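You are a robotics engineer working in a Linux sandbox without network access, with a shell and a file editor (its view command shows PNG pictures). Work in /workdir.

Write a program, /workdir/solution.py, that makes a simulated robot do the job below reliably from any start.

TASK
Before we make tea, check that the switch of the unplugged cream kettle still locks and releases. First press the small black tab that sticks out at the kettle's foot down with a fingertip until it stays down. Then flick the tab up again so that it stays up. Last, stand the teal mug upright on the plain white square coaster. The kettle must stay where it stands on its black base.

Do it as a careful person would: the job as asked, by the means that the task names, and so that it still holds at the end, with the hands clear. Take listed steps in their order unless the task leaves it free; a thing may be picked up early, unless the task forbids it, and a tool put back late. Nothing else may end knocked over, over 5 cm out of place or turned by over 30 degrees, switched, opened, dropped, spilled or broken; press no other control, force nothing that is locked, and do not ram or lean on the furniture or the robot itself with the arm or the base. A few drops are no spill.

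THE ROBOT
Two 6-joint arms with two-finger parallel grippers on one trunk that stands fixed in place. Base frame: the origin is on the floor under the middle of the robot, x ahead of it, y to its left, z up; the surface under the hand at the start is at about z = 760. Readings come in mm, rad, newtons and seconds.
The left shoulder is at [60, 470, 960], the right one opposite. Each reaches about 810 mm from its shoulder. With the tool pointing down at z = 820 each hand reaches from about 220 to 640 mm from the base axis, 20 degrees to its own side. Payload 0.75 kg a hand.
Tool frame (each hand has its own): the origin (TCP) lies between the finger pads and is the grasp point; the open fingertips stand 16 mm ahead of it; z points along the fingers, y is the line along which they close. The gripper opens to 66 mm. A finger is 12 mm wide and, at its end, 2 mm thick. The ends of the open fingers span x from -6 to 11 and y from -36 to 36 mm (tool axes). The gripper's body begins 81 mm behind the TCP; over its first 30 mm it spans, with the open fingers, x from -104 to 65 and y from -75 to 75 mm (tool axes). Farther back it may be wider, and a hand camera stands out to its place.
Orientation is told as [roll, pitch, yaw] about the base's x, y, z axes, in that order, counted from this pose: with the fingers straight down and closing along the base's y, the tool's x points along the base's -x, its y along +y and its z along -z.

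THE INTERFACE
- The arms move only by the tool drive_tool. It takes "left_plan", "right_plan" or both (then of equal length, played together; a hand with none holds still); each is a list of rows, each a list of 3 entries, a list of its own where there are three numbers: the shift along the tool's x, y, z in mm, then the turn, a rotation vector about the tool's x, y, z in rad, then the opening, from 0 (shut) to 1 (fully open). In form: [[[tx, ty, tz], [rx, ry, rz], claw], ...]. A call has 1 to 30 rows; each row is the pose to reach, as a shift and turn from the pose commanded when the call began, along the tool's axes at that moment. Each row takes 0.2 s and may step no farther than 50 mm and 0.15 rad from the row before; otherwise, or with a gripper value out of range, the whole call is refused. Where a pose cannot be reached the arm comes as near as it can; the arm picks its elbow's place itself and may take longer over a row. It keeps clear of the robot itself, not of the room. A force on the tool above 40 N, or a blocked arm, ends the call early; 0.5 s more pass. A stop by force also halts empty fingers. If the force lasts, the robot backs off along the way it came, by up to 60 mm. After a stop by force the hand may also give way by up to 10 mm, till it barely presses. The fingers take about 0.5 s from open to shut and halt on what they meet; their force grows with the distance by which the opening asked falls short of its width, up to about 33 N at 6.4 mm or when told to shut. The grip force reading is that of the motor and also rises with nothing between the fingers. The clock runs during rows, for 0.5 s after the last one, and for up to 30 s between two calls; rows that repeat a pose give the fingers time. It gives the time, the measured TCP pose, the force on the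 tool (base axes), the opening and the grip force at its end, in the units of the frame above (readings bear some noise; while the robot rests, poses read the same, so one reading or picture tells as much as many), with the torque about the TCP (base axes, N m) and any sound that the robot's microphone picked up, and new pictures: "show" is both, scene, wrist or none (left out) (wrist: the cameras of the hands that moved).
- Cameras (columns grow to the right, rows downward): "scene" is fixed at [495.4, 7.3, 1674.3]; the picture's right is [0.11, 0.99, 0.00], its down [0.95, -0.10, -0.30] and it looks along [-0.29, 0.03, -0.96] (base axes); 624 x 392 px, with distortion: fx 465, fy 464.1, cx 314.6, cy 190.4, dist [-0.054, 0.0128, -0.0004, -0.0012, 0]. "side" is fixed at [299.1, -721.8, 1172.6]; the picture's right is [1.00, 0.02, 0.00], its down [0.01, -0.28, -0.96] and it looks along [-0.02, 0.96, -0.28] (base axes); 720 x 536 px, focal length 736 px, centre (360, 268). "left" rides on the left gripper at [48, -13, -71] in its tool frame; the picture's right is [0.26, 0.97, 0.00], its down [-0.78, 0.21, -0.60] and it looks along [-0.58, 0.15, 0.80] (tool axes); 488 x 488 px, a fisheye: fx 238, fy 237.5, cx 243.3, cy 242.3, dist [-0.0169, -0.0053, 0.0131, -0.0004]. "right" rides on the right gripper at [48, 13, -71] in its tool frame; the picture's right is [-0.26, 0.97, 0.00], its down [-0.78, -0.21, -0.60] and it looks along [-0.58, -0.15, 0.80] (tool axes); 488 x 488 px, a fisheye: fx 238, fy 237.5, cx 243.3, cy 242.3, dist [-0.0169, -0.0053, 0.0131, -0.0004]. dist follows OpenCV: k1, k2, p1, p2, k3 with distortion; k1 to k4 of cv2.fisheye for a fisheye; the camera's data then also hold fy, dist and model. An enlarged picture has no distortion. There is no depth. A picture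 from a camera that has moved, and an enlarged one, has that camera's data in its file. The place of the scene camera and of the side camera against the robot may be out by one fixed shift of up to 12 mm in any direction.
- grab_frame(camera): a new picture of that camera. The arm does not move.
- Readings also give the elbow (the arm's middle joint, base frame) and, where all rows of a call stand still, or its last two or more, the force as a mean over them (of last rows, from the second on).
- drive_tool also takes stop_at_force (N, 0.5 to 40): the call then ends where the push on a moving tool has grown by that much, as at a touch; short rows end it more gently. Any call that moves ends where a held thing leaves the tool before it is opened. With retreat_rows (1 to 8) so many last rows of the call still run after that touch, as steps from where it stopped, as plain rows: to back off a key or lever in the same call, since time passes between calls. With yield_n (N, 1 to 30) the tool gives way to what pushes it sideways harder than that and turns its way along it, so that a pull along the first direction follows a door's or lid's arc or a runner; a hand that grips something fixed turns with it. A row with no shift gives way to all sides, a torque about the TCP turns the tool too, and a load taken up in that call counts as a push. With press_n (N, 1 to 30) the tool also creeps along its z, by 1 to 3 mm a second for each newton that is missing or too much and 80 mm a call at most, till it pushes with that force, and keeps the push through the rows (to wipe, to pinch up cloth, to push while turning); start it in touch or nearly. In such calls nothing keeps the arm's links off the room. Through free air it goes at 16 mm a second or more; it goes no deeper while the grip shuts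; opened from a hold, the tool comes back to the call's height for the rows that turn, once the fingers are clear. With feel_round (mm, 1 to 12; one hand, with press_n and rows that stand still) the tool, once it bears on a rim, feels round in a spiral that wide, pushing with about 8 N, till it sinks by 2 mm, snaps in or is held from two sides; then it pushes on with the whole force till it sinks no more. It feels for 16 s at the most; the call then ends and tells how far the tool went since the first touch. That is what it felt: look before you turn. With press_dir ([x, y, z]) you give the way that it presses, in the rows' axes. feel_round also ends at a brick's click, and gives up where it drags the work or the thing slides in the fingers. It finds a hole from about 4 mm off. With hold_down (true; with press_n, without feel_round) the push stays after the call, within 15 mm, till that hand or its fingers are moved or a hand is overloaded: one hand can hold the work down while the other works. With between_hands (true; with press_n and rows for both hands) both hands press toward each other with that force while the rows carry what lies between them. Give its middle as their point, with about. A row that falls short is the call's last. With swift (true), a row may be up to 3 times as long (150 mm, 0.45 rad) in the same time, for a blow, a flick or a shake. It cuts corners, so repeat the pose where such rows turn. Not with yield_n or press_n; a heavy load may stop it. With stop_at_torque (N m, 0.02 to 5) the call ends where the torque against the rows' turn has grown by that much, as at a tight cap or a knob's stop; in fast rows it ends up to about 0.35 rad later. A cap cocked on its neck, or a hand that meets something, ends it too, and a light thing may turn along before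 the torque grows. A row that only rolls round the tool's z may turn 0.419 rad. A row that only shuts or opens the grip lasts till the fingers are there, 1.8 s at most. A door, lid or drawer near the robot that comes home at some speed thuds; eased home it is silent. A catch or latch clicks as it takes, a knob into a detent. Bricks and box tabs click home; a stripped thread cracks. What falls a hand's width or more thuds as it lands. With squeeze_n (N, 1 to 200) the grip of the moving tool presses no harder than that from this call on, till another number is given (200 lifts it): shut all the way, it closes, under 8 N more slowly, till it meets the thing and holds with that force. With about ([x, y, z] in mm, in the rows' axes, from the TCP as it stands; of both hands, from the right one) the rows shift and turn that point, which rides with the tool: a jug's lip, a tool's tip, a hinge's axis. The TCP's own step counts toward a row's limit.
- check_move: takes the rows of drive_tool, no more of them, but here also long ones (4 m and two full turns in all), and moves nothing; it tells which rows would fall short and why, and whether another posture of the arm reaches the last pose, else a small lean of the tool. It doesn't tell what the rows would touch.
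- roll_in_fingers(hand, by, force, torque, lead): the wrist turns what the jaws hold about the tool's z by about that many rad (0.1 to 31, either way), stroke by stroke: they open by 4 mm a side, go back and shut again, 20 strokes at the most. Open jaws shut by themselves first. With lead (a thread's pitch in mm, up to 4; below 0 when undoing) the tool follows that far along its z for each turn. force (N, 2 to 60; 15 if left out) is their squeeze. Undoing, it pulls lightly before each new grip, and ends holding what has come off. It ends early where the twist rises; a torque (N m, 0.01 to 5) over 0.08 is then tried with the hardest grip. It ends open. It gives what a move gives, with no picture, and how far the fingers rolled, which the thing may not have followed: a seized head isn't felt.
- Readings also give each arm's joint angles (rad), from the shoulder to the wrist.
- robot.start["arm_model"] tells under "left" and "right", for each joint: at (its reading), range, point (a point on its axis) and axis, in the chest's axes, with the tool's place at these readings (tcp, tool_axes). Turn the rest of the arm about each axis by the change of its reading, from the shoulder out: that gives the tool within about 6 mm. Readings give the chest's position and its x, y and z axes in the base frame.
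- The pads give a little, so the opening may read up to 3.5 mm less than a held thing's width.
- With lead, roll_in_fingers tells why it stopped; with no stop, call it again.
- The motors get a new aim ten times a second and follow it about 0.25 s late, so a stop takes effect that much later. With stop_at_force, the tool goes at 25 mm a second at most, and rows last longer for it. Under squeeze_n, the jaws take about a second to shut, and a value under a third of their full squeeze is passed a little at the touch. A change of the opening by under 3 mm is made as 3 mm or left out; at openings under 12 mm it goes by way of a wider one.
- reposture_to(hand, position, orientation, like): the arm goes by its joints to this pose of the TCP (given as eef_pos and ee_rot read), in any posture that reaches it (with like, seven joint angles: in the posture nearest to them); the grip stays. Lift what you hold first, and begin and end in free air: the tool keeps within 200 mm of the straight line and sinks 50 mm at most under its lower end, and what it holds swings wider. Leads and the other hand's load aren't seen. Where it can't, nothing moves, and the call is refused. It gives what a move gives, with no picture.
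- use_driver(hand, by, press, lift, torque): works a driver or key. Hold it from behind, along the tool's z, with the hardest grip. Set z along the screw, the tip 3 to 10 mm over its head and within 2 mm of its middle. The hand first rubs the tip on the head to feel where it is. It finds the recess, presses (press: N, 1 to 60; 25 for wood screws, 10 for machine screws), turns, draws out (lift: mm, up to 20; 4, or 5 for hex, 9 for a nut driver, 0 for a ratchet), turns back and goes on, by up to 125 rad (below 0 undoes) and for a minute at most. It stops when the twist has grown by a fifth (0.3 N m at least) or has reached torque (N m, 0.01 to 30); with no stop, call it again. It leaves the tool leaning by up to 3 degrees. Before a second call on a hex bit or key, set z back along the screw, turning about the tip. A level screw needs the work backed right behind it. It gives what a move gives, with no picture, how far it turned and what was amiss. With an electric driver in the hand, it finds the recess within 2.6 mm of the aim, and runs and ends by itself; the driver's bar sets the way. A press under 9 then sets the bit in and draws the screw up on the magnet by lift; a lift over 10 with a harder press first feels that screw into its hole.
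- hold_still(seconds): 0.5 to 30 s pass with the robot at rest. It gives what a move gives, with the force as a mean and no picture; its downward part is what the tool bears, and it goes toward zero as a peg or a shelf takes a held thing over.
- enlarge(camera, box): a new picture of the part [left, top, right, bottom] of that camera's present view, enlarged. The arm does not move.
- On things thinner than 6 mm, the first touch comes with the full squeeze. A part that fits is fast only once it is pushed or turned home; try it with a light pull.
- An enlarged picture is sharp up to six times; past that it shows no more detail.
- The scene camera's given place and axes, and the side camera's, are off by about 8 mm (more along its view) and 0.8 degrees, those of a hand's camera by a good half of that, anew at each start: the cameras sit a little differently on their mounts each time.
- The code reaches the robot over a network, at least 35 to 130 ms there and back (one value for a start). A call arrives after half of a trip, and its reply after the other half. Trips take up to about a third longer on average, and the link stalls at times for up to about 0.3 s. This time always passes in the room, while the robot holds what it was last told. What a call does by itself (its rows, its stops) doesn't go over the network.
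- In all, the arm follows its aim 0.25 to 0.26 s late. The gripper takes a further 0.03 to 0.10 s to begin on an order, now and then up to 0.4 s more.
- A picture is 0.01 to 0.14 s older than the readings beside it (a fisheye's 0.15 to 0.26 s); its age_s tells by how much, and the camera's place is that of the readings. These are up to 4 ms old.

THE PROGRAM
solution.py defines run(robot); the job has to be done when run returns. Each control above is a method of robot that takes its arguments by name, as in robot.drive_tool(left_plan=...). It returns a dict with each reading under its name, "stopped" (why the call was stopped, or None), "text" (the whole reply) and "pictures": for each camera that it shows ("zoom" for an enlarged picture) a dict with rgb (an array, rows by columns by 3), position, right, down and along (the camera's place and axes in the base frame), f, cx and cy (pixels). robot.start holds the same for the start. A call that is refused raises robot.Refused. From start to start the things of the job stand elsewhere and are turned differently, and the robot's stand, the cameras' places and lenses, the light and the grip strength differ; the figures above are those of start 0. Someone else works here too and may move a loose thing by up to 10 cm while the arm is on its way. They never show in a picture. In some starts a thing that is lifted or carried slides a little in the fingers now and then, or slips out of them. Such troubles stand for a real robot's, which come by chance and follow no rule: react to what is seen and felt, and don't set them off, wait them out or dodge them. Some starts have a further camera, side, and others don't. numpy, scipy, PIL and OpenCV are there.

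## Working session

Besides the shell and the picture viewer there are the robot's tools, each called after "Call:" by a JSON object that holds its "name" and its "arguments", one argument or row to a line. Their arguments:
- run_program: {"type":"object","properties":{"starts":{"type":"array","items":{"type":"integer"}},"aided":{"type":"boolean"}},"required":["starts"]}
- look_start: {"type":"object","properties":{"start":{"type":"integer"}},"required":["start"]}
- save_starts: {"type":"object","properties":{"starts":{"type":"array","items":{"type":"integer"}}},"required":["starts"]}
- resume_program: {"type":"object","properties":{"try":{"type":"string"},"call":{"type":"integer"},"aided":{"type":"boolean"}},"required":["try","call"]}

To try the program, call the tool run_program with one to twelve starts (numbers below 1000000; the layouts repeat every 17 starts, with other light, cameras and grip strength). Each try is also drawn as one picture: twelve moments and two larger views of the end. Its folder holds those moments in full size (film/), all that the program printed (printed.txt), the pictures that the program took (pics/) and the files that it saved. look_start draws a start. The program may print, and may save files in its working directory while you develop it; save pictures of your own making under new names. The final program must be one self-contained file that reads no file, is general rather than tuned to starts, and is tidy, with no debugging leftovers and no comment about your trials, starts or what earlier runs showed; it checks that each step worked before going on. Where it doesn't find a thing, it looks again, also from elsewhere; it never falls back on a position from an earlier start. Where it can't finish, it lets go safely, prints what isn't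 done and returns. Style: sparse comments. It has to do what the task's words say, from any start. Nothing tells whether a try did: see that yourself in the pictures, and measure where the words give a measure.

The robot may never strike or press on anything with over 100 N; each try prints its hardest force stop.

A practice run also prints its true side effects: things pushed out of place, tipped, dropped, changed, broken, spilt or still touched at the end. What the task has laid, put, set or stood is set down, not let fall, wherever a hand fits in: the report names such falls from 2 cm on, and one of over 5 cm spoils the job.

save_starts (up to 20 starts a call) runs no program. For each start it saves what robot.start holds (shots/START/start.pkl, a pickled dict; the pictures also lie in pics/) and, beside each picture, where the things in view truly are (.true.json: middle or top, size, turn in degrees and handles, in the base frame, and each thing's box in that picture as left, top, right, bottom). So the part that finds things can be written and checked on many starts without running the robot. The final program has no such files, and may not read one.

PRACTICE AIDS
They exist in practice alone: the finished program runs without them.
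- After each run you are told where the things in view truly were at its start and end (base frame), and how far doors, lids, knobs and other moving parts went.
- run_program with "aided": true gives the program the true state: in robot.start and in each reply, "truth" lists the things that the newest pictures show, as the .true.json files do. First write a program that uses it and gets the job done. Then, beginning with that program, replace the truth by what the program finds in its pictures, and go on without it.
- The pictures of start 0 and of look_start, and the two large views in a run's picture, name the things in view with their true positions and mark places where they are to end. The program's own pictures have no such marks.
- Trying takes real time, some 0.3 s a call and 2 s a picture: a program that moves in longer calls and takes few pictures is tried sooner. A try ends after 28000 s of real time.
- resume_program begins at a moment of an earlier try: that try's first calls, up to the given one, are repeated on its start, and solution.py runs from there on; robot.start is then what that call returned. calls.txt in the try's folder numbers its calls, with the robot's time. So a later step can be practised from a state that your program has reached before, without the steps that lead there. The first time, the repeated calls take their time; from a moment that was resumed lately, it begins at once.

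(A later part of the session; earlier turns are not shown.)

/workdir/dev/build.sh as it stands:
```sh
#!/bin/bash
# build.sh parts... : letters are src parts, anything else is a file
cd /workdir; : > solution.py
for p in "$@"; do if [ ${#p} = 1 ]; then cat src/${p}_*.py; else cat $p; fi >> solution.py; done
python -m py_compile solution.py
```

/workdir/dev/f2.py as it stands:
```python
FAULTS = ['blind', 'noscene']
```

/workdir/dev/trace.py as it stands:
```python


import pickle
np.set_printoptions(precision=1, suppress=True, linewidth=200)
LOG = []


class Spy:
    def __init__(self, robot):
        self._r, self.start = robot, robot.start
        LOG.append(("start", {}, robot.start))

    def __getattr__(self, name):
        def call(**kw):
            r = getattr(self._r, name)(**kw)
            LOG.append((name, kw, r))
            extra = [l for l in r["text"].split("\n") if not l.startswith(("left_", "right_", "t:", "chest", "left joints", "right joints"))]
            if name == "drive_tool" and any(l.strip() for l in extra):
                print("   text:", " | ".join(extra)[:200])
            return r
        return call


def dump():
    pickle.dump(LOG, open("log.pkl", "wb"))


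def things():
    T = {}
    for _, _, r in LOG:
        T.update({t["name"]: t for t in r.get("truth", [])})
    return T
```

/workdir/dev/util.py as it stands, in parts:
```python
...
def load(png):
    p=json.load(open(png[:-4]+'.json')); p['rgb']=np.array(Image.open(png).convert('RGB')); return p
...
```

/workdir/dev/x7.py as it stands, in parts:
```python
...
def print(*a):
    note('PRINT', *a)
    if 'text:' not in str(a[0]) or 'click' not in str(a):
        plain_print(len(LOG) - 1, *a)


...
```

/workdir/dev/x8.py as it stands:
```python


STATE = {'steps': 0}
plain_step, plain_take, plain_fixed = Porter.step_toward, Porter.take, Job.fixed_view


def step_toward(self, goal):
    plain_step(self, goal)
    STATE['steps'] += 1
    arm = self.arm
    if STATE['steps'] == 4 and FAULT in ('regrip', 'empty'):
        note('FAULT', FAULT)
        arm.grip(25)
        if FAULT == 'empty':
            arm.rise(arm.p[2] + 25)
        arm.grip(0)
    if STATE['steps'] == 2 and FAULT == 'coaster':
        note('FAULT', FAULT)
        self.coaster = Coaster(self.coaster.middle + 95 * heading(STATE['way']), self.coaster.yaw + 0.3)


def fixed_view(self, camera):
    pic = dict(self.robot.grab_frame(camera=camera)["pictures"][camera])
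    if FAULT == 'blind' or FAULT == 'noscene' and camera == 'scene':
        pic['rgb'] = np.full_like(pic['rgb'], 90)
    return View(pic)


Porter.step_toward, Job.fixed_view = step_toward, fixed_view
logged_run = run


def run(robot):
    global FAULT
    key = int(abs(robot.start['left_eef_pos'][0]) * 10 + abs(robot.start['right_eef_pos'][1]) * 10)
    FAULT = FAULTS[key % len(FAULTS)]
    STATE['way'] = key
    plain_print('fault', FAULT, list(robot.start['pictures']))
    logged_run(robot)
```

Call:
{"name": "run_program", "arguments": {
  "starts": [126,140,141,142,145,146,148,150],
  "aided": true
}}

```text
start 126: the program ran to its end; ended at 195 s after 128 calls; force stops 0; side effects: none; picture: runs/014_start126/film.png
truly, at the start (base frame, mm): kettle switch middle [447.0, 119.0, 798.0], turned to 0.0 degrees (shut 0.0, open 14.0); mug middle [390.0, -164.0, 807.0], turned -13.0 degrees; blank coaster middle [460.0, 37.0, 762.0], turned -8.0 degrees; kettle lid middle [403.0, 220.0, 975.0], turned to -0.0 degrees (shut 0.0, open 82.0); kettle middle [431.0, 217.0, 874.0], turned -5.0 degrees; kettle base middle [400.0, 220.0, 771.0], turned -5.0 degrees; kettle cord middle [394.0, 373.0, 769.0]; gift tag middle [580.0, 50.0, 761.0], turned -86.0 degrees; gift tag middle [580.0, -20.0, 761.0], turned -88.0 degrees
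truly, at the end (base frame, mm): kettle switch middle [447.0, 119.0, 798.0], turned to 0.0 degrees (shut 0.0, open 14.0); mug middle [480.0, 40.0, 811.0], turned 0.0 degrees; blank coaster middle [460.0, 38.0, 762.0], turned -8.0 degrees; kettle lid middle [404.0, 220.0, 975.0], turned to -0.0 degrees (shut 0.0, open 82.0); kettle plug middle [440.0, 420.0, 774.0], turned -90.0 degrees; kettle cord middle [394.0, 373.0, 769.0]; kettle middle [431.0, 217.0, 874.0], turned -5.0 degrees; tape dispenser middle [570.0, -430.0, 796.0], turned -90.0 degrees; seal press lever middle [687.0, 480.0, 912.0], turned to -0.0 degrees (shut 0.0, open 38.0); kettle base middle [400.0, 220.0, 771.0], turned -5.0 degrees; foil press power switch middle [655.0, -463.0, 796.0], slid to 0.0 (shut 0.0, open 12.0)
truly, parts that move: kettle switch turns from 0 (shut) to 14 (open) degrees: 0 at the start, 0 to 14 on the way, 0 at the end; kettle lid turns from 0 (shut) to 82 (open) degrees: -0 at the start, -0 to -0 on the way, -0 at the end; seal press lever turns from 0 (shut) to 38 (open) degrees: -0 at the start, -0 to -0 on the way, -0 at the end; foil press power switch slides from 0 (shut) to 12 (open) mm: 0 at the start, 0 to 0 on the way, 0 at the end; embosser plate slides from 0 (shut) to 185 (open) mm: 0 at the start, 0 to 0 on the way, 0 at the end
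fault coaster ['scene', 'right', 'left', 'side']
90 the mug did not get to its place
128 done

start 140: the program ran to its end; ended at 166 s after 120 calls; force stops 0; side effects: none; picture: runs/014_start140/film.png
truly, at the start (base frame, mm): kettle switch middle [397.0, 169.0, 798.0], turned to 0.0 degrees (shut 0.0, open 14.0); mug middle [415.0, -125.0, 807.0], turned 41.0 degrees; blank coaster middle [268.0, -67.0, 762.0], turned 89.0 degrees; kettle lid middle [354.0, 270.0, 975.0], turned to -0.0 degrees (shut 0.0, open 82.0); kettle middle [381.0, 267.0, 874.0], turned -5.0 degrees; kettle base middle [350.0, 270.0, 771.0], turned -5.0 degrees; kettle cord middle [345.0, 423.0, 769.0]; kettle plug middle [390.0, 470.0, 774.0], turned -90.0 degrees; gift tag middle [530.0, 100.0, 761.0], turned -86.0 degrees; gift tag middle [530.0, 30.0, 761.0], turned -88.0 degrees; gift tag middle [645.0, 100.0, 761.0], turned -85.0 degrees
truly, at the end (base frame, mm): kettle switch middle [397.0, 169.0, 798.0], turned to 0.0 degrees (shut 0.0, open 14.0); mug middle [274.0, -51.0, 811.0], turned 66.0 degrees; blank coaster middle [267.0, -69.0, 762.0], turned 89.0 degrees; kettle lid middle [354.0, 270.0, 975.0], turned to -0.0 degrees (shut 0.0, open 82.0); kettle middle [381.0, 267.0, 874.0], turned -5.0 degrees; kettle cord middle [345.0, 423.0, 769.0]; kettle plug middle [390.0, 470.0, 774.0], turned -90.0 degrees; seal press lever middle [637.0, 530.0, 912.0], turned to -0.0 degrees (shut 0.0, open 38.0); tape dispenser middle [520.0, -380.0, 796.0], turned -90.0 degrees; kettle base middle [350.0, 270.0, 771.0], turned -5.0 degrees; foil press power switch middle [605.0, -413.0, 796.0], slid to 0.0 (shut 0.0, open 12.0); hole punch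 lever middle [638.0, 680.0, 883.0], turned to -0.0 degrees (shut 0.0, open 32.0)
truly, parts that move: kettle switch turns from 0 (shut) to 14 (open) degrees: 0 at the start, 0 to 14 on the way, 0 at the end; kettle lid turns from 0 (shut) to 82 (open) degrees: -0 at the start, -0 to -0 on the way, -0 at the end; hole punch lever turns from 0 (shut) to 32 (open) degrees: -0 at the start, -0 to -0 on the way, -0 at the end; seal press lever turns from 0 (shut) to 38 (open) degrees: -0 at the start, -0 to -0 on the way, -0 at the end; foil press power switch slides from 0 (shut) to 12 (open) mm: 0 at the start, 0 to 0 on the way, 0 at the end; embosser plate slides from 0 (shut) to 185 (open) mm: 0 at the start, 0 to 0 on the way, 0 at the end; embosser crank turns from 0 (shut) to 800 (open) degrees: 0 at the start, 0 to 0 on the way, 0 at the end; embosser roller turns from 0 (shut) to 360 (open) degrees: 0 at the start, 0 to 0 on the way, 0 at the end
fault regrip ['scene', 'right', 'left', 'side']
120 done

start 141: the program ran to its end; ended at 162 s after 114 calls; force stops 0; side effects: none; picture: runs/014_start141/film.png
truly, at the start (base frame, mm): kettle switch middle [447.0, 119.0, 798.0], turned to 0.0 degrees (shut 0.0, open 14.0); mug middle [534.0, -156.0, 807.0], turned -130.0 degrees; blank coaster middle [426.0, -13.0, 762.0], turned 94.0 degrees; kettle lid middle [404.0, 220.0, 975.0], turned to -0.0 degrees (shut 0.0, open 82.0); kettle middle [431.0, 217.0, 874.0], turned -5.0 degrees; kettle base middle [400.0, 220.0, 771.0], turned -5.0 degrees; kettle cord middle [395.0, 373.0, 769.0]; kettle plug middle [440.0, 420.0, 774.0], turned -90.0 degrees; gift tag middle [580.0, -20.0, 761.0], turned -88.0 degrees; gift tag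 middle [580.0, 50.0, 761.0], turned -86.0 degrees; seal press lever middle [687.0, 480.0, 912.0], turned to -0.0 degrees (shut 0.0, open 38.0); card table left drawer middle [508.0, 395.0, 654.0], slid to 0.0 (shut 0.0, open 360.0); gift tag middle [695.0, 50.0, 761.0], turned -85.0 degrees; embosser plate middle [705.0, -220.0, 796.0], slid to 0.0 (shut 0.0, open 185.0)
truly, at the end (base frame, mm): kettle switch middle [447.0, 119.0, 798.0], turned to 0.0 degrees (shut 0.0, open 14.0); mug middle [420.0, -19.0, 811.0], turned -106.0 degrees; blank coaster middle [422.0, -2.0, 762.0], turned 94.0 degrees; kettle lid middle [404.0, 220.0, 975.0], turned to -0.0 degrees (shut 0.0, open 82.0); kettle middle [431.0, 217.0, 874.0], turned -5.0 degrees; tape dispenser middle [570.0, -430.0, 796.0], turned -90.0 degrees; seal press lever middle [687.0, 480.0, 912.0], turned to -0.0 degrees (shut 0.0, open 38.0); kettle base middle [400.0, 220.0, 771.0], turned -5.0 degrees; foil press power switch middle [655.0, -463.0, 796.0], slid to 0.0 (shut 0.0, open 12.0)
truly, parts that move: kettle switch turns from 0 (shut) to 14 (open) degrees: 0 at the start, 0 to 14 on the way, 0 at the end; kettle lid turns from 0 (shut) to 82 (open) degrees: -0 at the start, -0 to -0 on the way, -0 at the end; seal press lever turns from 0 (shut) to 38 (open) degrees: -0 at the start, -0 to -0 on the way, -0 at the end; card table left drawer slides from 0 (shut) to 360 (open) mm: 0 at the start, 0 to 0 on the way, 0 at the end; embosser plate slides from 0 (shut) to 185 (open) mm: 0 at the start, 0 to 0 on the way, 0 at the end; foil press power switch slides from 0 (shut) to 12 (open) mm: 0 at the start, 0 to 0 on the way, 0 at the end; embosser roller turns from 0 (shut) to 360 (open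) degrees: 0 at the start, 0 to 0 on the way, 0 at the end; embosser crank turns from 0 (shut) to 800 (open) degrees: 0 at the start, 0 to 0 on the way, 0 at the end
fault empty ['scene', 'right', 'left', 'side']
81 the mug does not hang in the fingers
114 done

start 142: the program ran to its end; ended at 225 s after 158 calls; force stops 0; side effects: none; picture: runs/014_start142/film.png
truly, at the start (base frame, mm): kettle switch middle [397.0, 169.0, 798.0], turned to 0.0 degrees (shut 0.0, open 14.0); mug middle [406.0, 58.0, 807.0], turned -1.0 degrees; blank coaster middle [256.0, 40.0, 762.0], turned 72.0 degrees; kettle lid middle [354.0, 270.0, 975.0], turned to -0.0 degrees (shut 0.0, open 82.0); kettle middle [381.0, 267.0, 874.0], turned -5.0 degrees; kettle base middle [350.0, 270.0, 771.0], turned -5.0 degrees; gift tag middle [530.0, 30.0, 761.0], turned -88.0 degrees; gift tag middle [530.0, 100.0, 761.0], turned -86.0 degrees; kettle cord middle [345.0, 423.0, 769.0]
truly, at the end (base frame, mm): kettle switch middle [397.0, 169.0, 798.0], turned to 0.0 degrees (shut 0.0, open 14.0); mug middle [276.0, 45.0, 811.0], turned 6.0 degrees; blank coaster middle [256.0, 40.0, 762.0], turned 72.0 degrees; kettle lid middle [354.0, 270.0, 975.0], turned to -0.0 degrees (shut 0.0, open 82.0); kettle middle [381.0, 267.0, 874.0], turned -5.0 degrees; kettle cord middle [345.0, 423.0, 769.0]; kettle plug middle [390.0, 470.0, 774.0], turned -90.0 degrees; seal press lever middle [637.0, 530.0, 912.0], turned to -0.0 degrees (shut 0.0, open 38.0); tape dispenser middle [520.0, -380.0, 796.0], turned -90.0 degrees; kettle base middle [350.0, 270.0, 771.0], turned -5.0 degrees; foil press power switch middle [605.0, -413.0, 796.0], slid to 0.0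 (shut 0.0, open 12.0); hole punch lever middle [638.0, 680.0, 883.0], turned to -0.0 degrees (shut 0.0, open 32.0)
truly, parts that move: kettle switch turns from 0 (shut) to 14 (open) degrees: 0 at the start, 0 to 14 on the way, 0 at the end; kettle lid turns from 0 (shut) to 82 (open) degrees: -0 at the start, -0 to -0 on the way, -0 at the end; seal press lever turns from 0 (shut) to 38 (open) degrees: -0 at the start, -0 to -0 on the way, -0 at the end; hole punch lever turns from 0 (shut) to 32 (open) degrees: -0 at the start, -0 to -0 on the way, -0 at the end; foil press power switch slides from 0 (shut) to 12 (open) mm: 0 at the start, 0 to 0 on the way, 0 at the end; embosser plate slides from 0 (shut) to 185 (open) mm: 0 at the start, 0 to 0 on the way, 0 at the end; embosser roller turns from 0 (shut) to 360 (open) degrees: 0 at the start, 0 to 0 on the way, 0 at the end
fault empty ['scene', 'right', 'left', 'side']
31 the mug does not hang in the fingers
158 done

start 145: the program ran to its end; ended at 144 s after 97 calls; force stops 0; side effects: none; picture: runs/014_start145/film.png
truly, at the start (base frame, mm): kettle switch middle [397.0, 119.0, 798.0], turned to 0.0 degrees (shut 0.0, open 14.0); mug middle [448.0, -189.0, 807.0], turned -143.0 degrees; blank coaster middle [404.0, 12.0, 762.0], turned 98.0 degrees; kettle lid middle [353.0, 220.0, 975.0], turned to -0.0 degrees (shut 0.0, open 82.0); kettle middle [381.0, 217.0, 874.0], turned -5.0 degrees; kettle base middle [350.0, 220.0, 771.0], turned -5.0 degrees; kettle cord middle [344.0, 373.0, 769.0]; gift tag middle [530.0, -20.0, 761.0], turned -88.0 degrees; gift tag middle [530.0, 50.0, 761.0], turned -86.0 degrees; kettle plug middle [390.0, 420.0, 774.0], turned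 -90.0 degrees; embosser plate middle [655.0, -220.0, 796.0], slid to 0.0 (shut 0.0, open 185.0); gift tag middle [645.0, 50.0, 761.0], turned -85.0 degrees; tape dispenser middle [520.0, -430.0, 796.0], turned -90.0 degrees
truly, at the end (base frame, mm): kettle switch middle [397.0, 119.0, 798.0], turned to 0.0 degrees (shut 0.0, open 14.0); mug middle [397.0, 0.0, 811.0], turned -124.0 degrees; blank coaster middle [405.0, 12.0, 762.0], turned 98.0 degrees; kettle lid middle [353.0, 220.0, 975.0], turned to -0.0 degrees (shut 0.0, open 82.0); kettle plug middle [390.0, 420.0, 774.0], turned -90.0 degrees; kettle cord middle [344.0, 373.0, 769.0]; kettle middle [381.0, 217.0, 874.0], turned -5.0 degrees; seal press lever middle [637.0, 480.0, 912.0], turned to -0.0 degrees (shut 0.0, open 38.0); tape dispenser middle [520.0, -430.0, 796.0], turned -90.0 degrees; kettle base middle [350.0, 220.0, 771.0], turned -5.0 degrees; foil press power switch middle [605.0, -463.0, 796.0], slid to 0.0 (shut 0.0, open 12.0); hole punch lever middle [637.0, 630.0, 883.0], turned to -0.0 degrees (shut 0.0, open 32.0)
truly, parts that move: kettle switch turns from 0 (shut) to 14 (open) degrees: 0 at the start, 0 to 14 on the way, 0 at the end; kettle lid turns from 0 (shut) to 82 (open) degrees: -0 at the start, -0 to -0 on the way, -0 at the end; embosser plate slides from 0 (shut) to 185 (open) mm: 0 at the start, 0 to 0 on the way, 0 at the end; seal press lever turns from 0 (shut) to 38 (open) degrees: -0 at the start, -0 to -0 on the way, -0 at the end; hole punch lever turns from 0 (shut) to 32 (open) degrees: -0 at the start, -0 to -0 on the way, -0 at the end; foil press power switch slides from 0 (shut) to 12 (open) mm: 0 at the start, 0 to 0 on the way, 0 at the end; embosser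 roller turns from 0 (shut) to 360 (open) degrees: 0 at the start, 0 to 0 on the way, 0 at the end
fault coaster ['scene', 'right', 'left', 'side']
97 done

start 146: the program ran to its end; ended at 140 s after 87 calls; force stops 0; side effects: none; picture: runs/014_start146/film.png
truly, at the start (base frame, mm): kettle switch middle [397.0, 119.0, 798.0], turned to 0.0 degrees (shut 0.0, open 14.0); mug middle [360.0, -147.0, 807.0], turned -166.0 degrees; blank coaster middle [288.0, -38.0, 762.0], turned -169.0 degrees; kettle lid middle [354.0, 220.0, 975.0], turned to -0.0 degrees (shut 0.0, open 82.0); kettle middle [381.0, 217.0, 874.0], turned -5.0 degrees; kettle base middle [350.0, 220.0, 771.0], turned -5.0 degrees; gift tag middle [530.0, -20.0, 761.0], turned -88.0 degrees; gift tag middle [530.0, 50.0, 761.0], turned -86.0 degrees; kettle cord middle [345.0, 373.0, 769.0]; embosser plate middle [655.0, -220.0, 796.0], slid to 0.0 (shut 0.0, open 185.0); kettle plug middle [390.0, 420.0, 774.0], turned -90.0 degrees; gift tag middle [645.0, 50.0, 761.0], turned -85.0 degrees; tape dispenser middle [520.0, -430.0, 796.0], turned -90.0 degrees
truly, at the end (base frame, mm): kettle switch middle [397.0, 119.0, 798.0], turned to 0.0 degrees (shut 0.0, open 14.0); mug middle [275.0, -46.0, 811.0], turned -147.0 degrees; blank coaster middle [288.0, -38.0, 762.0], turned -169.0 degrees; kettle lid middle [354.0, 220.0, 975.0], turned to -0.0 degrees (shut 0.0, open 82.0); kettle plug middle [390.0, 420.0, 774.0], turned -90.0 degrees; kettle cord middle [345.0, 373.0, 769.0]; kettle middle [381.0, 217.0, 874.0], turned -5.0 degrees; seal press lever middle [637.0, 480.0, 912.0], turned to -0.0 degrees (shut 0.0, open 38.0); tape dispenser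 middle [520.0, -430.0, 796.0], turned -90.0 degrees; kettle base middle [350.0, 220.0, 771.0], turned -5.0 degrees; foil press power switch middle [605.0, -463.0, 796.0], slid to 0.0 (shut 0.0, open 12.0); hole punch lever middle [638.0, 630.0, 883.0], turned to -0.0 degrees (shut 0.0, open 32.0)
truly, parts that move: kettle switch turns from 0 (shut) to 14 (open) degrees: 0 at the start, 0 to 14 on the way, 0 at the end; kettle lid turns from 0 (shut) to 82 (open) degrees: -0 at the start, -0 to -0 on the way, -0 at the end; embosser plate slides from 0 (shut) to 185 (open) mm: 0 at the start, 0 to 0 on the way, 0 at the end; hole punch lever turns from 0 (shut) to 32 (open) degrees: -0 at the start, -0 to -0 on the way, -0 at the end; seal press lever turns from 0 (shut) to 38 (open) degrees: -0 at the start, -0 to -0 on the way, -0 at the end; foil press power switch slides from 0 (shut) to 12 (open) mm: 0 at the start, 0 to 0 on the way, 0 at the end; embosser roller turns from 0 (shut) to 360 (open) degrees: 0 at the start, 0 to 0 on the way, 0 at the end
fault coaster ['scene', 'right', 'left', 'side']
87 done

start 148: the program ran to its end; ended at 166 s after 111 calls; force stops 0; side effects: none; picture: runs/014_start148/film.png
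truly, at the start (base frame, mm): kettle switch middle [447.0, 119.0, 798.0], turned to 0.0 degrees (shut 0.0, open 14.0); mug middle [366.0, -177.0, 807.0], turned -113.0 degrees; blank coaster middle [392.0, -11.0, 762.0], turned -164.0 degrees; kettle lid middle [403.0, 220.0, 975.0], turned to -0.0 degrees (shut 0.0, open 82.0); kettle middle [431.0, 217.0, 874.0], turned -5.0 degrees; kettle base middle [400.0, 220.0, 771.0], turned -5.0 degrees; kettle cord middle [394.0, 373.0, 769.0]; kettle plug middle [440.0, 420.0, 774.0], turned -90.0 degrees; gift tag middle [580.0, 50.0, 761.0], turned -86.0 degrees; gift tag middle [580.0, -20.0, 761.0], turned -88.0 degrees; seal press lever middle [687.0, 480.0, 912.0], turned to -0.0 degrees (shut 0.0, open 38.0); gift tag middle [695.0, 50.0, 761.0], turned -85.0 degrees
truly, at the end (base frame, mm): kettle switch middle [447.0, 119.0, 798.0], turned to 0.0 degrees (shut 0.0, open 14.0); mug middle [392.0, -28.0, 811.0], turned -101.0 degrees; blank coaster middle [393.0, -10.0, 762.0], turned -164.0 degrees; kettle lid middle [404.0, 220.0, 975.0], turned to -0.0 degrees (shut 0.0, open 82.0); kettle plug middle [440.0, 420.0, 774.0], turned -90.0 degrees; kettle cord middle [394.0, 373.0, 769.0]; kettle middle [431.0, 217.0, 874.0], turned -5.0 degrees; tape dispenser middle [570.0, -430.0, 796.0], turned -90.0 degrees; seal press lever middle [687.0, 480.0, 912.0], turned to -0.0 degrees (shut 0.0, open 38.0); kettle base middle [400.0, 220.0, 771.0], turned -5.0 degrees
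truly, parts that move: kettle switch turns from 0 (shut) to 14 (open) degrees: 0 at the start, 0 to 14 on the way, 0 at the end; kettle lid turns from 0 (shut) to 82 (open) degrees: -0 at the start, -0 to -0 on the way, -0 at the end; seal press lever turns from 0 (shut) to 38 (open) degrees: -0 at the start, -0 to -0 on the way, -0 at the end; embosser plate slides from 0 (shut) to 185 (open) mm: 0 at the start, 0 to 0 on the way, 0 at the end
fault empty ['scene', 'right', 'left', 'side']
76 the mug does not hang in the fingers
111 done

start 150: the program ran to its end; ended at 166 s after 127 calls; force stops 0; side effects: none; picture: runs/014_start150/film.png
truly, at the start (base frame, mm): kettle switch middle [397.0, 69.0, 798.0], turned to 0.0 degrees (shut 0.0, open 14.0); mug middle [441.0, -170.0, 807.0], turned -50.0 degrees; blank coaster middle [270.0, -26.0, 762.0], turned 140.0 degrees; kettle lid middle [353.0, 170.0, 975.0], turned to -0.0 degrees (shut 0.0, open 82.0); kettle middle [381.0, 167.0, 874.0], turned -5.0 degrees; kettle base middle [350.0, 170.0, 771.0], turned -5.0 degrees; kettle cord middle [344.0, 323.0, 769.0]; kettle plug middle [390.0, 370.0, 774.0], turned -90.0 degrees; gift tag middle [530.0, 0.0, 761.0], turned -86.0 degrees; gift tag middle [530.0, -70.0, 761.0], turned -88.0 degrees; seal press lever middle [637.0, 430.0, 912.0], turned to -0.0 degrees (shut 0.0, open 38.0)
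truly, at the end (base frame, mm): kettle switch middle [397.0, 69.0, 798.0], turned to 0.0 degrees (shut 0.0, open 14.0); mug middle [291.0, -29.0, 811.0], turned -17.0 degrees; blank coaster middle [270.0, -26.0, 762.0], turned 140.0 degrees; kettle lid middle [354.0, 170.0, 975.0], turned to -0.0 degrees (shut 0.0, open 82.0); kettle plug middle [390.0, 370.0, 774.0], turned -90.0 degrees; kettle cord middle [344.0, 323.0, 769.0]; seal press lever middle [637.0, 430.0, 912.0], turned to -0.0 degrees (shut 0.0, open 38.0); tape dispenser middle [520.0, -480.0, 796.0], turned -90.0 degrees; kettle middle [381.0, 168.0, 874.0], turned -5.0 degrees; hole punch lever middle [637.0, 580.0, 883.0], turned to -0.0 degrees (shut 0.0, open 32.0); foil press power switch middle [605.0, -513.0, 796.0], slid to 0.0 (shut 0.0, open 12.0); kettle base middle [350.0, 170.0, 771.0], turned -5.0 degrees
truly, parts that move: kettle switch turns from 0 (shut) to 14 (open) degrees: 0 at the start, 0 to 14 on the way, 0 at the end; kettle lid turns from 0 (shut) to 82 (open) degrees: -0 at the start, -0 to -0 on the way, -0 at the end; seal press lever turns from 0 (shut) to 38 (open) degrees: -0 at the start, -0 to -0 on the way, -0 at the end; hole punch lever turns from 0 (shut) to 32 (open) degrees: -0 at the start, -0 to -0 on the way, -0 at the end; foil press power switch slides from 0 (shut) to 12 (open) mm: 0 at the start, 0 to 0 on the way, 0 at the end; embosser plate slides from 0 (shut) to 185 (open) mm: 0 at the start, 0 to 0 on the way, 0 at the end; embosser roller turns from 0 (shut) to 360 (open) degrees: 0 at the start, 0 to 0 on the way, 0 at the end
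fault empty ['scene', 'right', 'left', 'side']
64 the hand's camera does not make out the mug
89 the mug does not hang in the fingers
127 done
```

```bash
cd /workdir && sed -n '/FAULT/,$p' runs/014_start141/notes.txt | cut -c1-190 | head -40; echo; sed -n '/FAULT/,$p' runs/014_start140/notes.txt | cut -c1-190 | grep -v coas | head -30; python dev/sum.py 014 | cut -c1-260
```

```text
77 FAULT empty
81 held sup 0.39 n71 foot [488.8 -83.1 777.6] lean 0.2 C [425.7 -16. ] | true [487.9 -80.2] 760.0 0 [423.0, -4.0] w 0.0 depth -12 EXC
81 PRINT the mug does not hang in the fingers
86 mug sup 0.81 n121 foot [489.5 -81.1 760. ] lean 0.0 C [425.7 -16. ] | true [487.9 -80.2] 760.0 0 [423.0, -4.0] w 65.8 depth -100 
86 coas sup 1.00 n75 foot [489.5 -81.1 760. ] lean 0.0 C [425.1  -6.7] | true [487.9 -80.2] 760.0 0 [423.0, -4.0] w 65.8 depth -103 True
88 mug sup 0.81 n122 foot [490.  -81.3 760. ] lean 0.0 C [425.1  -6.7] | true [487.9 -80.2] 760.0 0 [423.0, -4.0] w 65.8 depth -108 
88 coas sup 1.00 n76 foot [490.  -81.3 760. ] lean 0.0 C [425.8  -6.7] | true [487.9 -80.2] 760.0 0 [423.0, -4.0] w 65.8 depth -110 True
90 mug sup 0.84 n121 foot [489.4 -81.  760. ] lean 0.0 C [425.8  -6.7] | true [487.9 -80.2] 760.0 0 [423.0, -4.0] w 65.8 depth -65 
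92 mug sup 0.80 n111 foot [489.3 -80.7 760. ] lean 0.0 C [425.8  -6.7] | true [487.9 -80.2] 760.0 0 [423.0, -4.0] w 65.8 depth -31 
94 mug sup 0.76 n104 foot [489.  -80.7 760. ] lean 0.0 C [425.8  -6.7] | true [487.9 -80.2] 760.0 0 [423.0, -4.0] w 65.8 depth -5 
96 mug sup 0.76 n97 foot [488.9 -80.5 760. ] lean 0.0 C [425.8  -6.7] | true [487.9 -80.2] 760.0 0 [423.0, -4.0] w 65.8 depth 19 
97 hold [15.  42.2 51.8] -1 spot None
99 held sup 0.78 n63 foot [485.9 -81.8 773.8] lean 1.6 C [425.8  -6.7] | true [485.3 -79.9] 770.0 1 [422.0, -3.0] w 3.9 depth 23 
99 coas sup 1.00 n77 foot [485.9 -81.7 775. ] lean 1.9 C [422.7  -4.8] | true [485.3 -79.9] 770.0 1 [422.0, -3.0] w 3.9 depth 23 True
101 held sup 0.68 n63 foot [460.1 -48.  779.1] lean 0.2 C [422.7  -4.8] | true [460.1 -47.4] 775.0 1 [422.0, -3.0] w 3.9 depth 22 
101 coas sup 0.98 n53 foot [460.1 -48.  779.6] lean 0.3 C [423.1  -3. ] | true [460.1 -47.4] 775.0 1 [422.0, -3.0] w 3.9 depth 22 True
103 held sup 0.76 n65 foot [433.7 -15.7 778.9] lean 0.8 C [423.1  -3. ] | true [432.6 -15.8] 776.0 1 [422.0, -3.0] w 3.9 depth 21 
103 coas sup 1.00 n41 foot [433.7 -15.7 778.4] lean 0.9 C [423.7  -2.1] | true [432.6 -15.8] 776.0 1 [422.0, -3.0] w 3.9 depth 21 True
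105 held sup 0.71 n64 foot [424.5  -3.  780.4] lean 0.2 C [423.7  -2.1] | true [423.2  -2.7] 778.0 0 [422.0, -3.0] w 3.9 depth 21 
105 coas sup 0.90 n42 foot [424.5  -2.9 780.3] lean 0.2 C [424.   -2.2] | true [423.2  -2.7] 778.0 0 [422.0, -3.0] w 3.9 depth 21 True
108 set down [425.6  -1.1 765.2]
112 mug sup 0.71 n115 foot [426.3  -0.5 764. ] lean 0.0 C [424.   -2.2] | true [425.2  -0.7] 764.0 0 [422.0, -2.0] w 66.0 depth -53 
112 coas sup 0.96 n36 foot [426.3  -0.5 764. ] lean 0.0 C [424.5  -1.6] | true [425.2  -0.7] 764.0 0 [422.0, -2.0] w 66.0 depth -54 True
114 PRINT done

79 FAULT regrip
82 held sup 0.59 n72 foot [274.3 -63.7 772.1] lean 2.4 C [264.3 -59.3] | true [289.4 -72.9] 764.0 2 [266.0, -70.0] w 4.0 depth 10 
84 held sup 0.59 n72 foot [273.6 -65.7 774.2] lean 0.8 C [260.3 -63.5] | true [287.7 -74.1] 765.0 4 [266.0, -70.0] w 4.0 depth 10 
86 held sup 0.59 n72 foot [262.2 -66.  778.9] lean 0.4 C [261.2 -64.4] | true [276.  -74.2] 769.0 4 [266.0, -70.0] w 4.0 depth 10 
89 set down [262.9 -61.9 772.6]
93 mug sup 0.77 n116 foot [275.8 -65.4 764. ] lean 0.0 C [260.  -64.9] | true [281.7 -71.1] 764.0 0 [266.0, -70.0] w 65.9 depth -64 
95 mug sup 0.74 n119 foot [275.2 -64.2 764. ] lean 0.0 C [260.2 -64.4] | true [281.7 -71.1] 764.0 0 [266.0, -70.0] w 65.9 depth -109 
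97 mug sup 0.75 n120 foot [276.2 -64.8 764. ] lean 0.0 C [259.7 -61.9] | true [281.7 -71.1] 764.0 0 [266.0, -70.0] w 65.9 depth -111 
99 mug sup 0.73 n113 foot [276.  -65.3 764. ] lean 0.0 C [260.7 -62.8] | true [281.7 -71.1] 764.0 0 [266.0, -70.0] w 65.9 depth -63 
101 mug sup 0.70 n107 foot [276.4 -65.9 764. ] lean 0.0 C [260.7 -62.8] | true [281.7 -71.1] 764.0 0 [266.0, -70.0] w 65.9 depth -33 
103 mug sup 0.73 n103 foot [276.4 -65.4 764. ] lean 0.0 C [260.7 -62.8] | true [281.7 -71.1] 764.0 0 [266.0, -70.0] w 65.9 depth -1 
105 mug sup 0.62 n99 foot [276.2 -65.6 764. ] lean 0.0 C [260.7 -62.8] | true [281.7 -71.1] 764.0 0 [266.0, -70.0] w 65.9 depth 20 
106 hold [ 5.  62.  63.9] -1 spot None
108 held sup 0.77 n64 foot [274.2 -66.8 773.2] lean 1.4 C [260.7 -62.8] | true [280.  -72.2] 771.0 2 [266.0, -69.0] w 3.6 depth 20 
110 held sup 0.75 n63 foot [261.4 -63.9 778.1] lean 0.3 C [262.9 -63.5] | true [266.3 -69.4] 778.0 1 [266.0, -69.0] w 3.6 depth 20 
114 set down [261.8 -61.6 764.4]
118 mug sup 0.72 n112 foot [261.6 -62.  764. ] lean 0.0 C [262.6 -64.5] | true [266.3 -68.4] 764.0 0 [267.0, -69.0] w 65.9 depth -51 
120 PRINT done
014_start126 cal ['0.95', '1.0'] sw n20 min 0.78 mug n12 min 0.63 held min 0.68 depth (20, 19) ['[25.  73.6 80.6] -1', '[25.  73.7 80.6] -1'] off 2.2  ['90 PRINT the mug did not get to its place']
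014_start140 cal ['0.96', '0.97'] sw n22 min 0.87 mug n13 min 0.62 held min 0.59 depth (21, 10) ['[ 5.  46.1 63.9] -1', '[ 5.  62.  63.9] -1'] off 0.9  []
014_start141 cal ['0.94', '1.0'] sw n21 min 0.77 mug n12 min 0.71 held min 0.39 depth (23, -12) ['[15.  32.2 50. ] -1', '[15.  42.2 51.8] -1'] off 3.5  ['81 PRINT the mug does not hang in the fingers']
014_start142 cal ['0.96', '0.91'] sw n23 min 0.85 mug n18 min 0.78 held min 0.36 depth (23, -12) ['[25.  58.9 45.6] -1', '[15.  51.4 45.6] -1', '[ 5.  45.8 69.3] -1'] off 3.2  ['31 PRINT the mug does not hang in the fingers']
014_start145 cal ['0.96', '0.98'] sw n23 min 0.82 mug n6 min 0.72 held min 0.57 depth (20, 19) ['[15.  51.7 68.9] -1'] off 4.6  []
014_start146 cal ['0.94', '0.97'] sw n20 min 0.82 mug n6 min 0.66 held min 0.51 depth (21, 21) ['[ 5.  45.4 61.2] -1'] off 3.7  []
014_start148 cal ['0.91', '0.98'] sw n19 min 0.74 mug n12 min 0.61 held min 0.26 depth (20, -6) ['[ 5.  42.9 53.2] -1', '[ 5.  49.1 52.8] -1'] off 2.7  ['76 PRINT the mug does not hang in the fingers']
014_start150 cal ['0.99', '0.96'] sw n22 min 0.75 mug n15 min 0.21 held min 0.36 depth (21, -9) ['[ 5.  41.  65.4] -1', '[ 5.  35.2 65.4] -1', '[ 5.  44.  64.5] -1'] off 3.8 ('[381.0, 167.0] -5.0', '[381.0, 168.0] -5.0') ["64 PRINT the hand's camera does not m
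```

```bash
cd /workdir && sed -n '1,/FAULT/p' runs/014_start141/notes.txt | cut -c1-190 | tail -42; python - <<'EOF'
import pickle,numpy as np
L=pickle.load(open('/workdir/runs/014_start141/log.pkl','rb')); last=None
for i,(n,kw,r) in enumerate(L):
    for t in r.get('truth',[]):
        if t['name']=='blank coaster' and t['centre']!=last: last=t['centre']; print(i,n,last,t['yaw'])
EOF
```

```text
4 cal left 0.9468023
8 cal right 1.0
9 survey [402.3 204.9   0. ] 295.0 [ 553.3 -158.7  760. ] [429.7 -29.  764. ]
14 tip [  21.6 -179.   165.3] tilt -0.2 sup 0.91 0.87 n40 true 0.0 [431.0, 217.0] -5.0 
16 tip [64.4 -2.5 49.7] tilt -0.3 sup 0.84 0.83 n5 true 0.0 [431.0, 217.0] -5.0 
18 tip [41.8 -0.  26.4] tilt 0.0 sup 0.81 0.97 n20 true 0.0 [431.0, 217.0] -5.0 
20 tip [42.3 -0.2 12.4] tilt -0.0 sup 0.86 0.99 n17 true 0.0 [431.0, 217.0] -5.0 
22 tip [43.4 -0.   9.9] tilt -0.1 sup 0.86 0.96 n17 true 0.0 [431.0, 217.0] -5.0 
24 tip [43.8  0.8  6.5] tilt -0.1 sup 0.87 0.93 n15 true 0.0 [431.0, 217.0] -5.0 
26 tip [44.5  1.1  5.1] tilt 1.6 sup 0.88 0.96 n14 true 1.6 [431.0, 217.0] -5.0 
28 tip [43.8  0.1  3.2] tilt 4.8 sup 0.89 0.97 n16 true 7.0 [431.0, 217.0] -5.0 
29 PRINT    text: heard: click
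30 tip [42.7 -1.  -2.4] tilt 14.7 sup 0.86 0.99 n17 true 14.0 [431.0, 217.0] -5.0 
32 tip [45.6 -0.5 19.9] tilt 14.3 sup 0.84 1.00 n16 true 14.0 [431.0, 217.0] -5.0 
34 tip [ 52.6 -28.2  13.5] tilt 14.4 sup 0.86 0.99 n25 true 14.0 [431.0, 217.0] -5.0 
36 tip [ 51.5 -27.1 -12. ] tilt 14.6 sup 0.79 0.93 n23 true 14.0 [431.0, 217.0] -5.0 
38 tip [ 52.7 -25.5 -26.5] tilt 14.1 sup 0.80 0.95 n20 true 14.0 [431.0, 217.0] -5.0 
40 tip [ 46.6  -4.8 -26.2] tilt 14.1 sup 0.88 0.92 n16 true 14.0 [431.0, 217.0] -5.0 
42 tip [ 45.9  -4.5 -22.6] tilt 14.8 sup 0.83 0.86 n14 true 14.0 [431.0, 217.0] -5.0 
44 tip [ 44.6  -4.9 -20.5] tilt 14.2 sup 0.84 0.91 n14 true 13.4 [431.0, 217.0] -5.0 
46 tip [ 43.9  -5.5 -19.7] tilt 13.4 sup 0.85 0.82 n13 true 11.8 [431.0, 217.0] -5.0 
47 PRINT    text: heard: click
48 tip [ 46.4  -3.  -13.8] tilt -0.0 sup 0.85 0.85 n10 true 0.0 [431.0, 217.0] -5.0 
50 tip [ 53.1 -26.2 -17.8] tilt -0.3 sup 0.77 0.91 n17 true 0.0 [431.0, 217.0] -5.0 
52 tip [ 54.3 -28.6  28.2] tilt -0.8 sup 0.83 0.96 n23 true 0.0 [431.0, 217.0] -5.0 
54 tip [57.2 -1.9 47.8] tilt -0.6 sup 0.84 1.00 n14 true 0.0 [431.0, 217.0] -5.0 
59 survey [402.3 204.9   0. ] 295.0 [ 553.3 -158.7  760. ] [429.7 -29.  764. ]
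61 mug sup 0.85 n121 foot [ 546.6 -142.1  760. ] lean 0.0 C [429.7 -29. ] | true [ 546.2 -141.4] 760.0 0 [426.0, -13.0] w 66.0 depth -109 
61 coas sup 1.00 n60 foot [ 546.6 -142.1  760. ] lean 0.0 C [427.6 -17.7] | true [ 546.2 -141.4] 760.0 0 [426.0, -13.0] w 66.0 depth -110 True
63 mug sup 0.87 n121 foot [ 546.7 -142.   760. ] lean 0.0 C [427.6 -17.7] | true [ 546.2 -141.4] 760.0 0 [426.0, -13.0] w 66.0 depth -66 
65 mug sup 0.83 n110 foot [ 546.1 -141.6  760. ] lean 0.0 C [427.6 -17.7] | true [ 546.2 -141.4] 760.0 0 [426.0, -13.0] w 66.0 depth -31 
67 mug sup 0.78 n105 foot [ 545.5 -141.7  760. ] lean 0.0 C [427.6 -17.7] | true [ 546.2 -141.4] 760.0 0 [426.0, -13.0] w 66.0 depth -3 
69 mug sup 0.75 n97 foot [ 545.8 -141.   760. ] lean 0.0 C [427.6 -17.7] | true [ 546.2 -141.4] 760.0 0 [426.0, -13.0] w 66.0 depth 20 
70 hold [15.  32.2 50. ] -1 spot None
72 held sup 0.78 n61 foot [ 544.3 -142.2  772.8] lean 2.6 C [427.6 -17.7] | true [ 544.2 -139.6] 770.0 2 [426.0, -13.0] w 4.4 depth 23 
72 coas sup 1.00 n46 foot [ 544.3 -142.2  773. ] lean 2.4 C [425.  -18.6] | true [ 544.2 -139.6] 770.0 2 [426.0, -13.0] w 4.4 depth 23 True
74 held sup 0.79 n61 foot [ 547.  -142.7  779.6] lean 0.4 C [425.  -18.6] | true [ 547.2 -142.6] 778.0 0 [426.0, -13.0] w 4.4 depth 23 
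74 coas sup 1.00 n47 foot [ 547.1 -142.7  779.3] lean 0.2 C [424.9 -18.5] | true [ 547.2 -142.6] 778.0 0 [426.0, -13.0] w 4.4 depth 23 True
76 held sup 0.82 n61 foot [ 516.9 -113.4  780.9] lean 0.5 C [424.9 -18.5] | true [ 518.1 -112.9] 780.0 0 [426.0, -13.0] w 4.4 depth 23 
76 coas sup 1.00 n80 foot [ 517.  -113.2  783.9] lean 1.2 C [425.7 -16. ] | true [ 518.1 -112.9] 780.0 0 [426.0, -13.0] w 4.4 depth 23 True
77 FAULT empty
0 start [426.0, -13.0, 762.0] 94.0
78 drive_tool [423.0, -4.0, 762.0] 93.0
97 drive_tool [422.0, -3.0, 762.0] 94.0
110 drive_tool [422.0, -2.0, 762.0] 94.0
```

```bash
cd /workdir && dev/build.sh a b c d e f g h dev/trace.py dev/x7.py dev/x8.py dev/f2.py && echo ok
```

```text
ok
```

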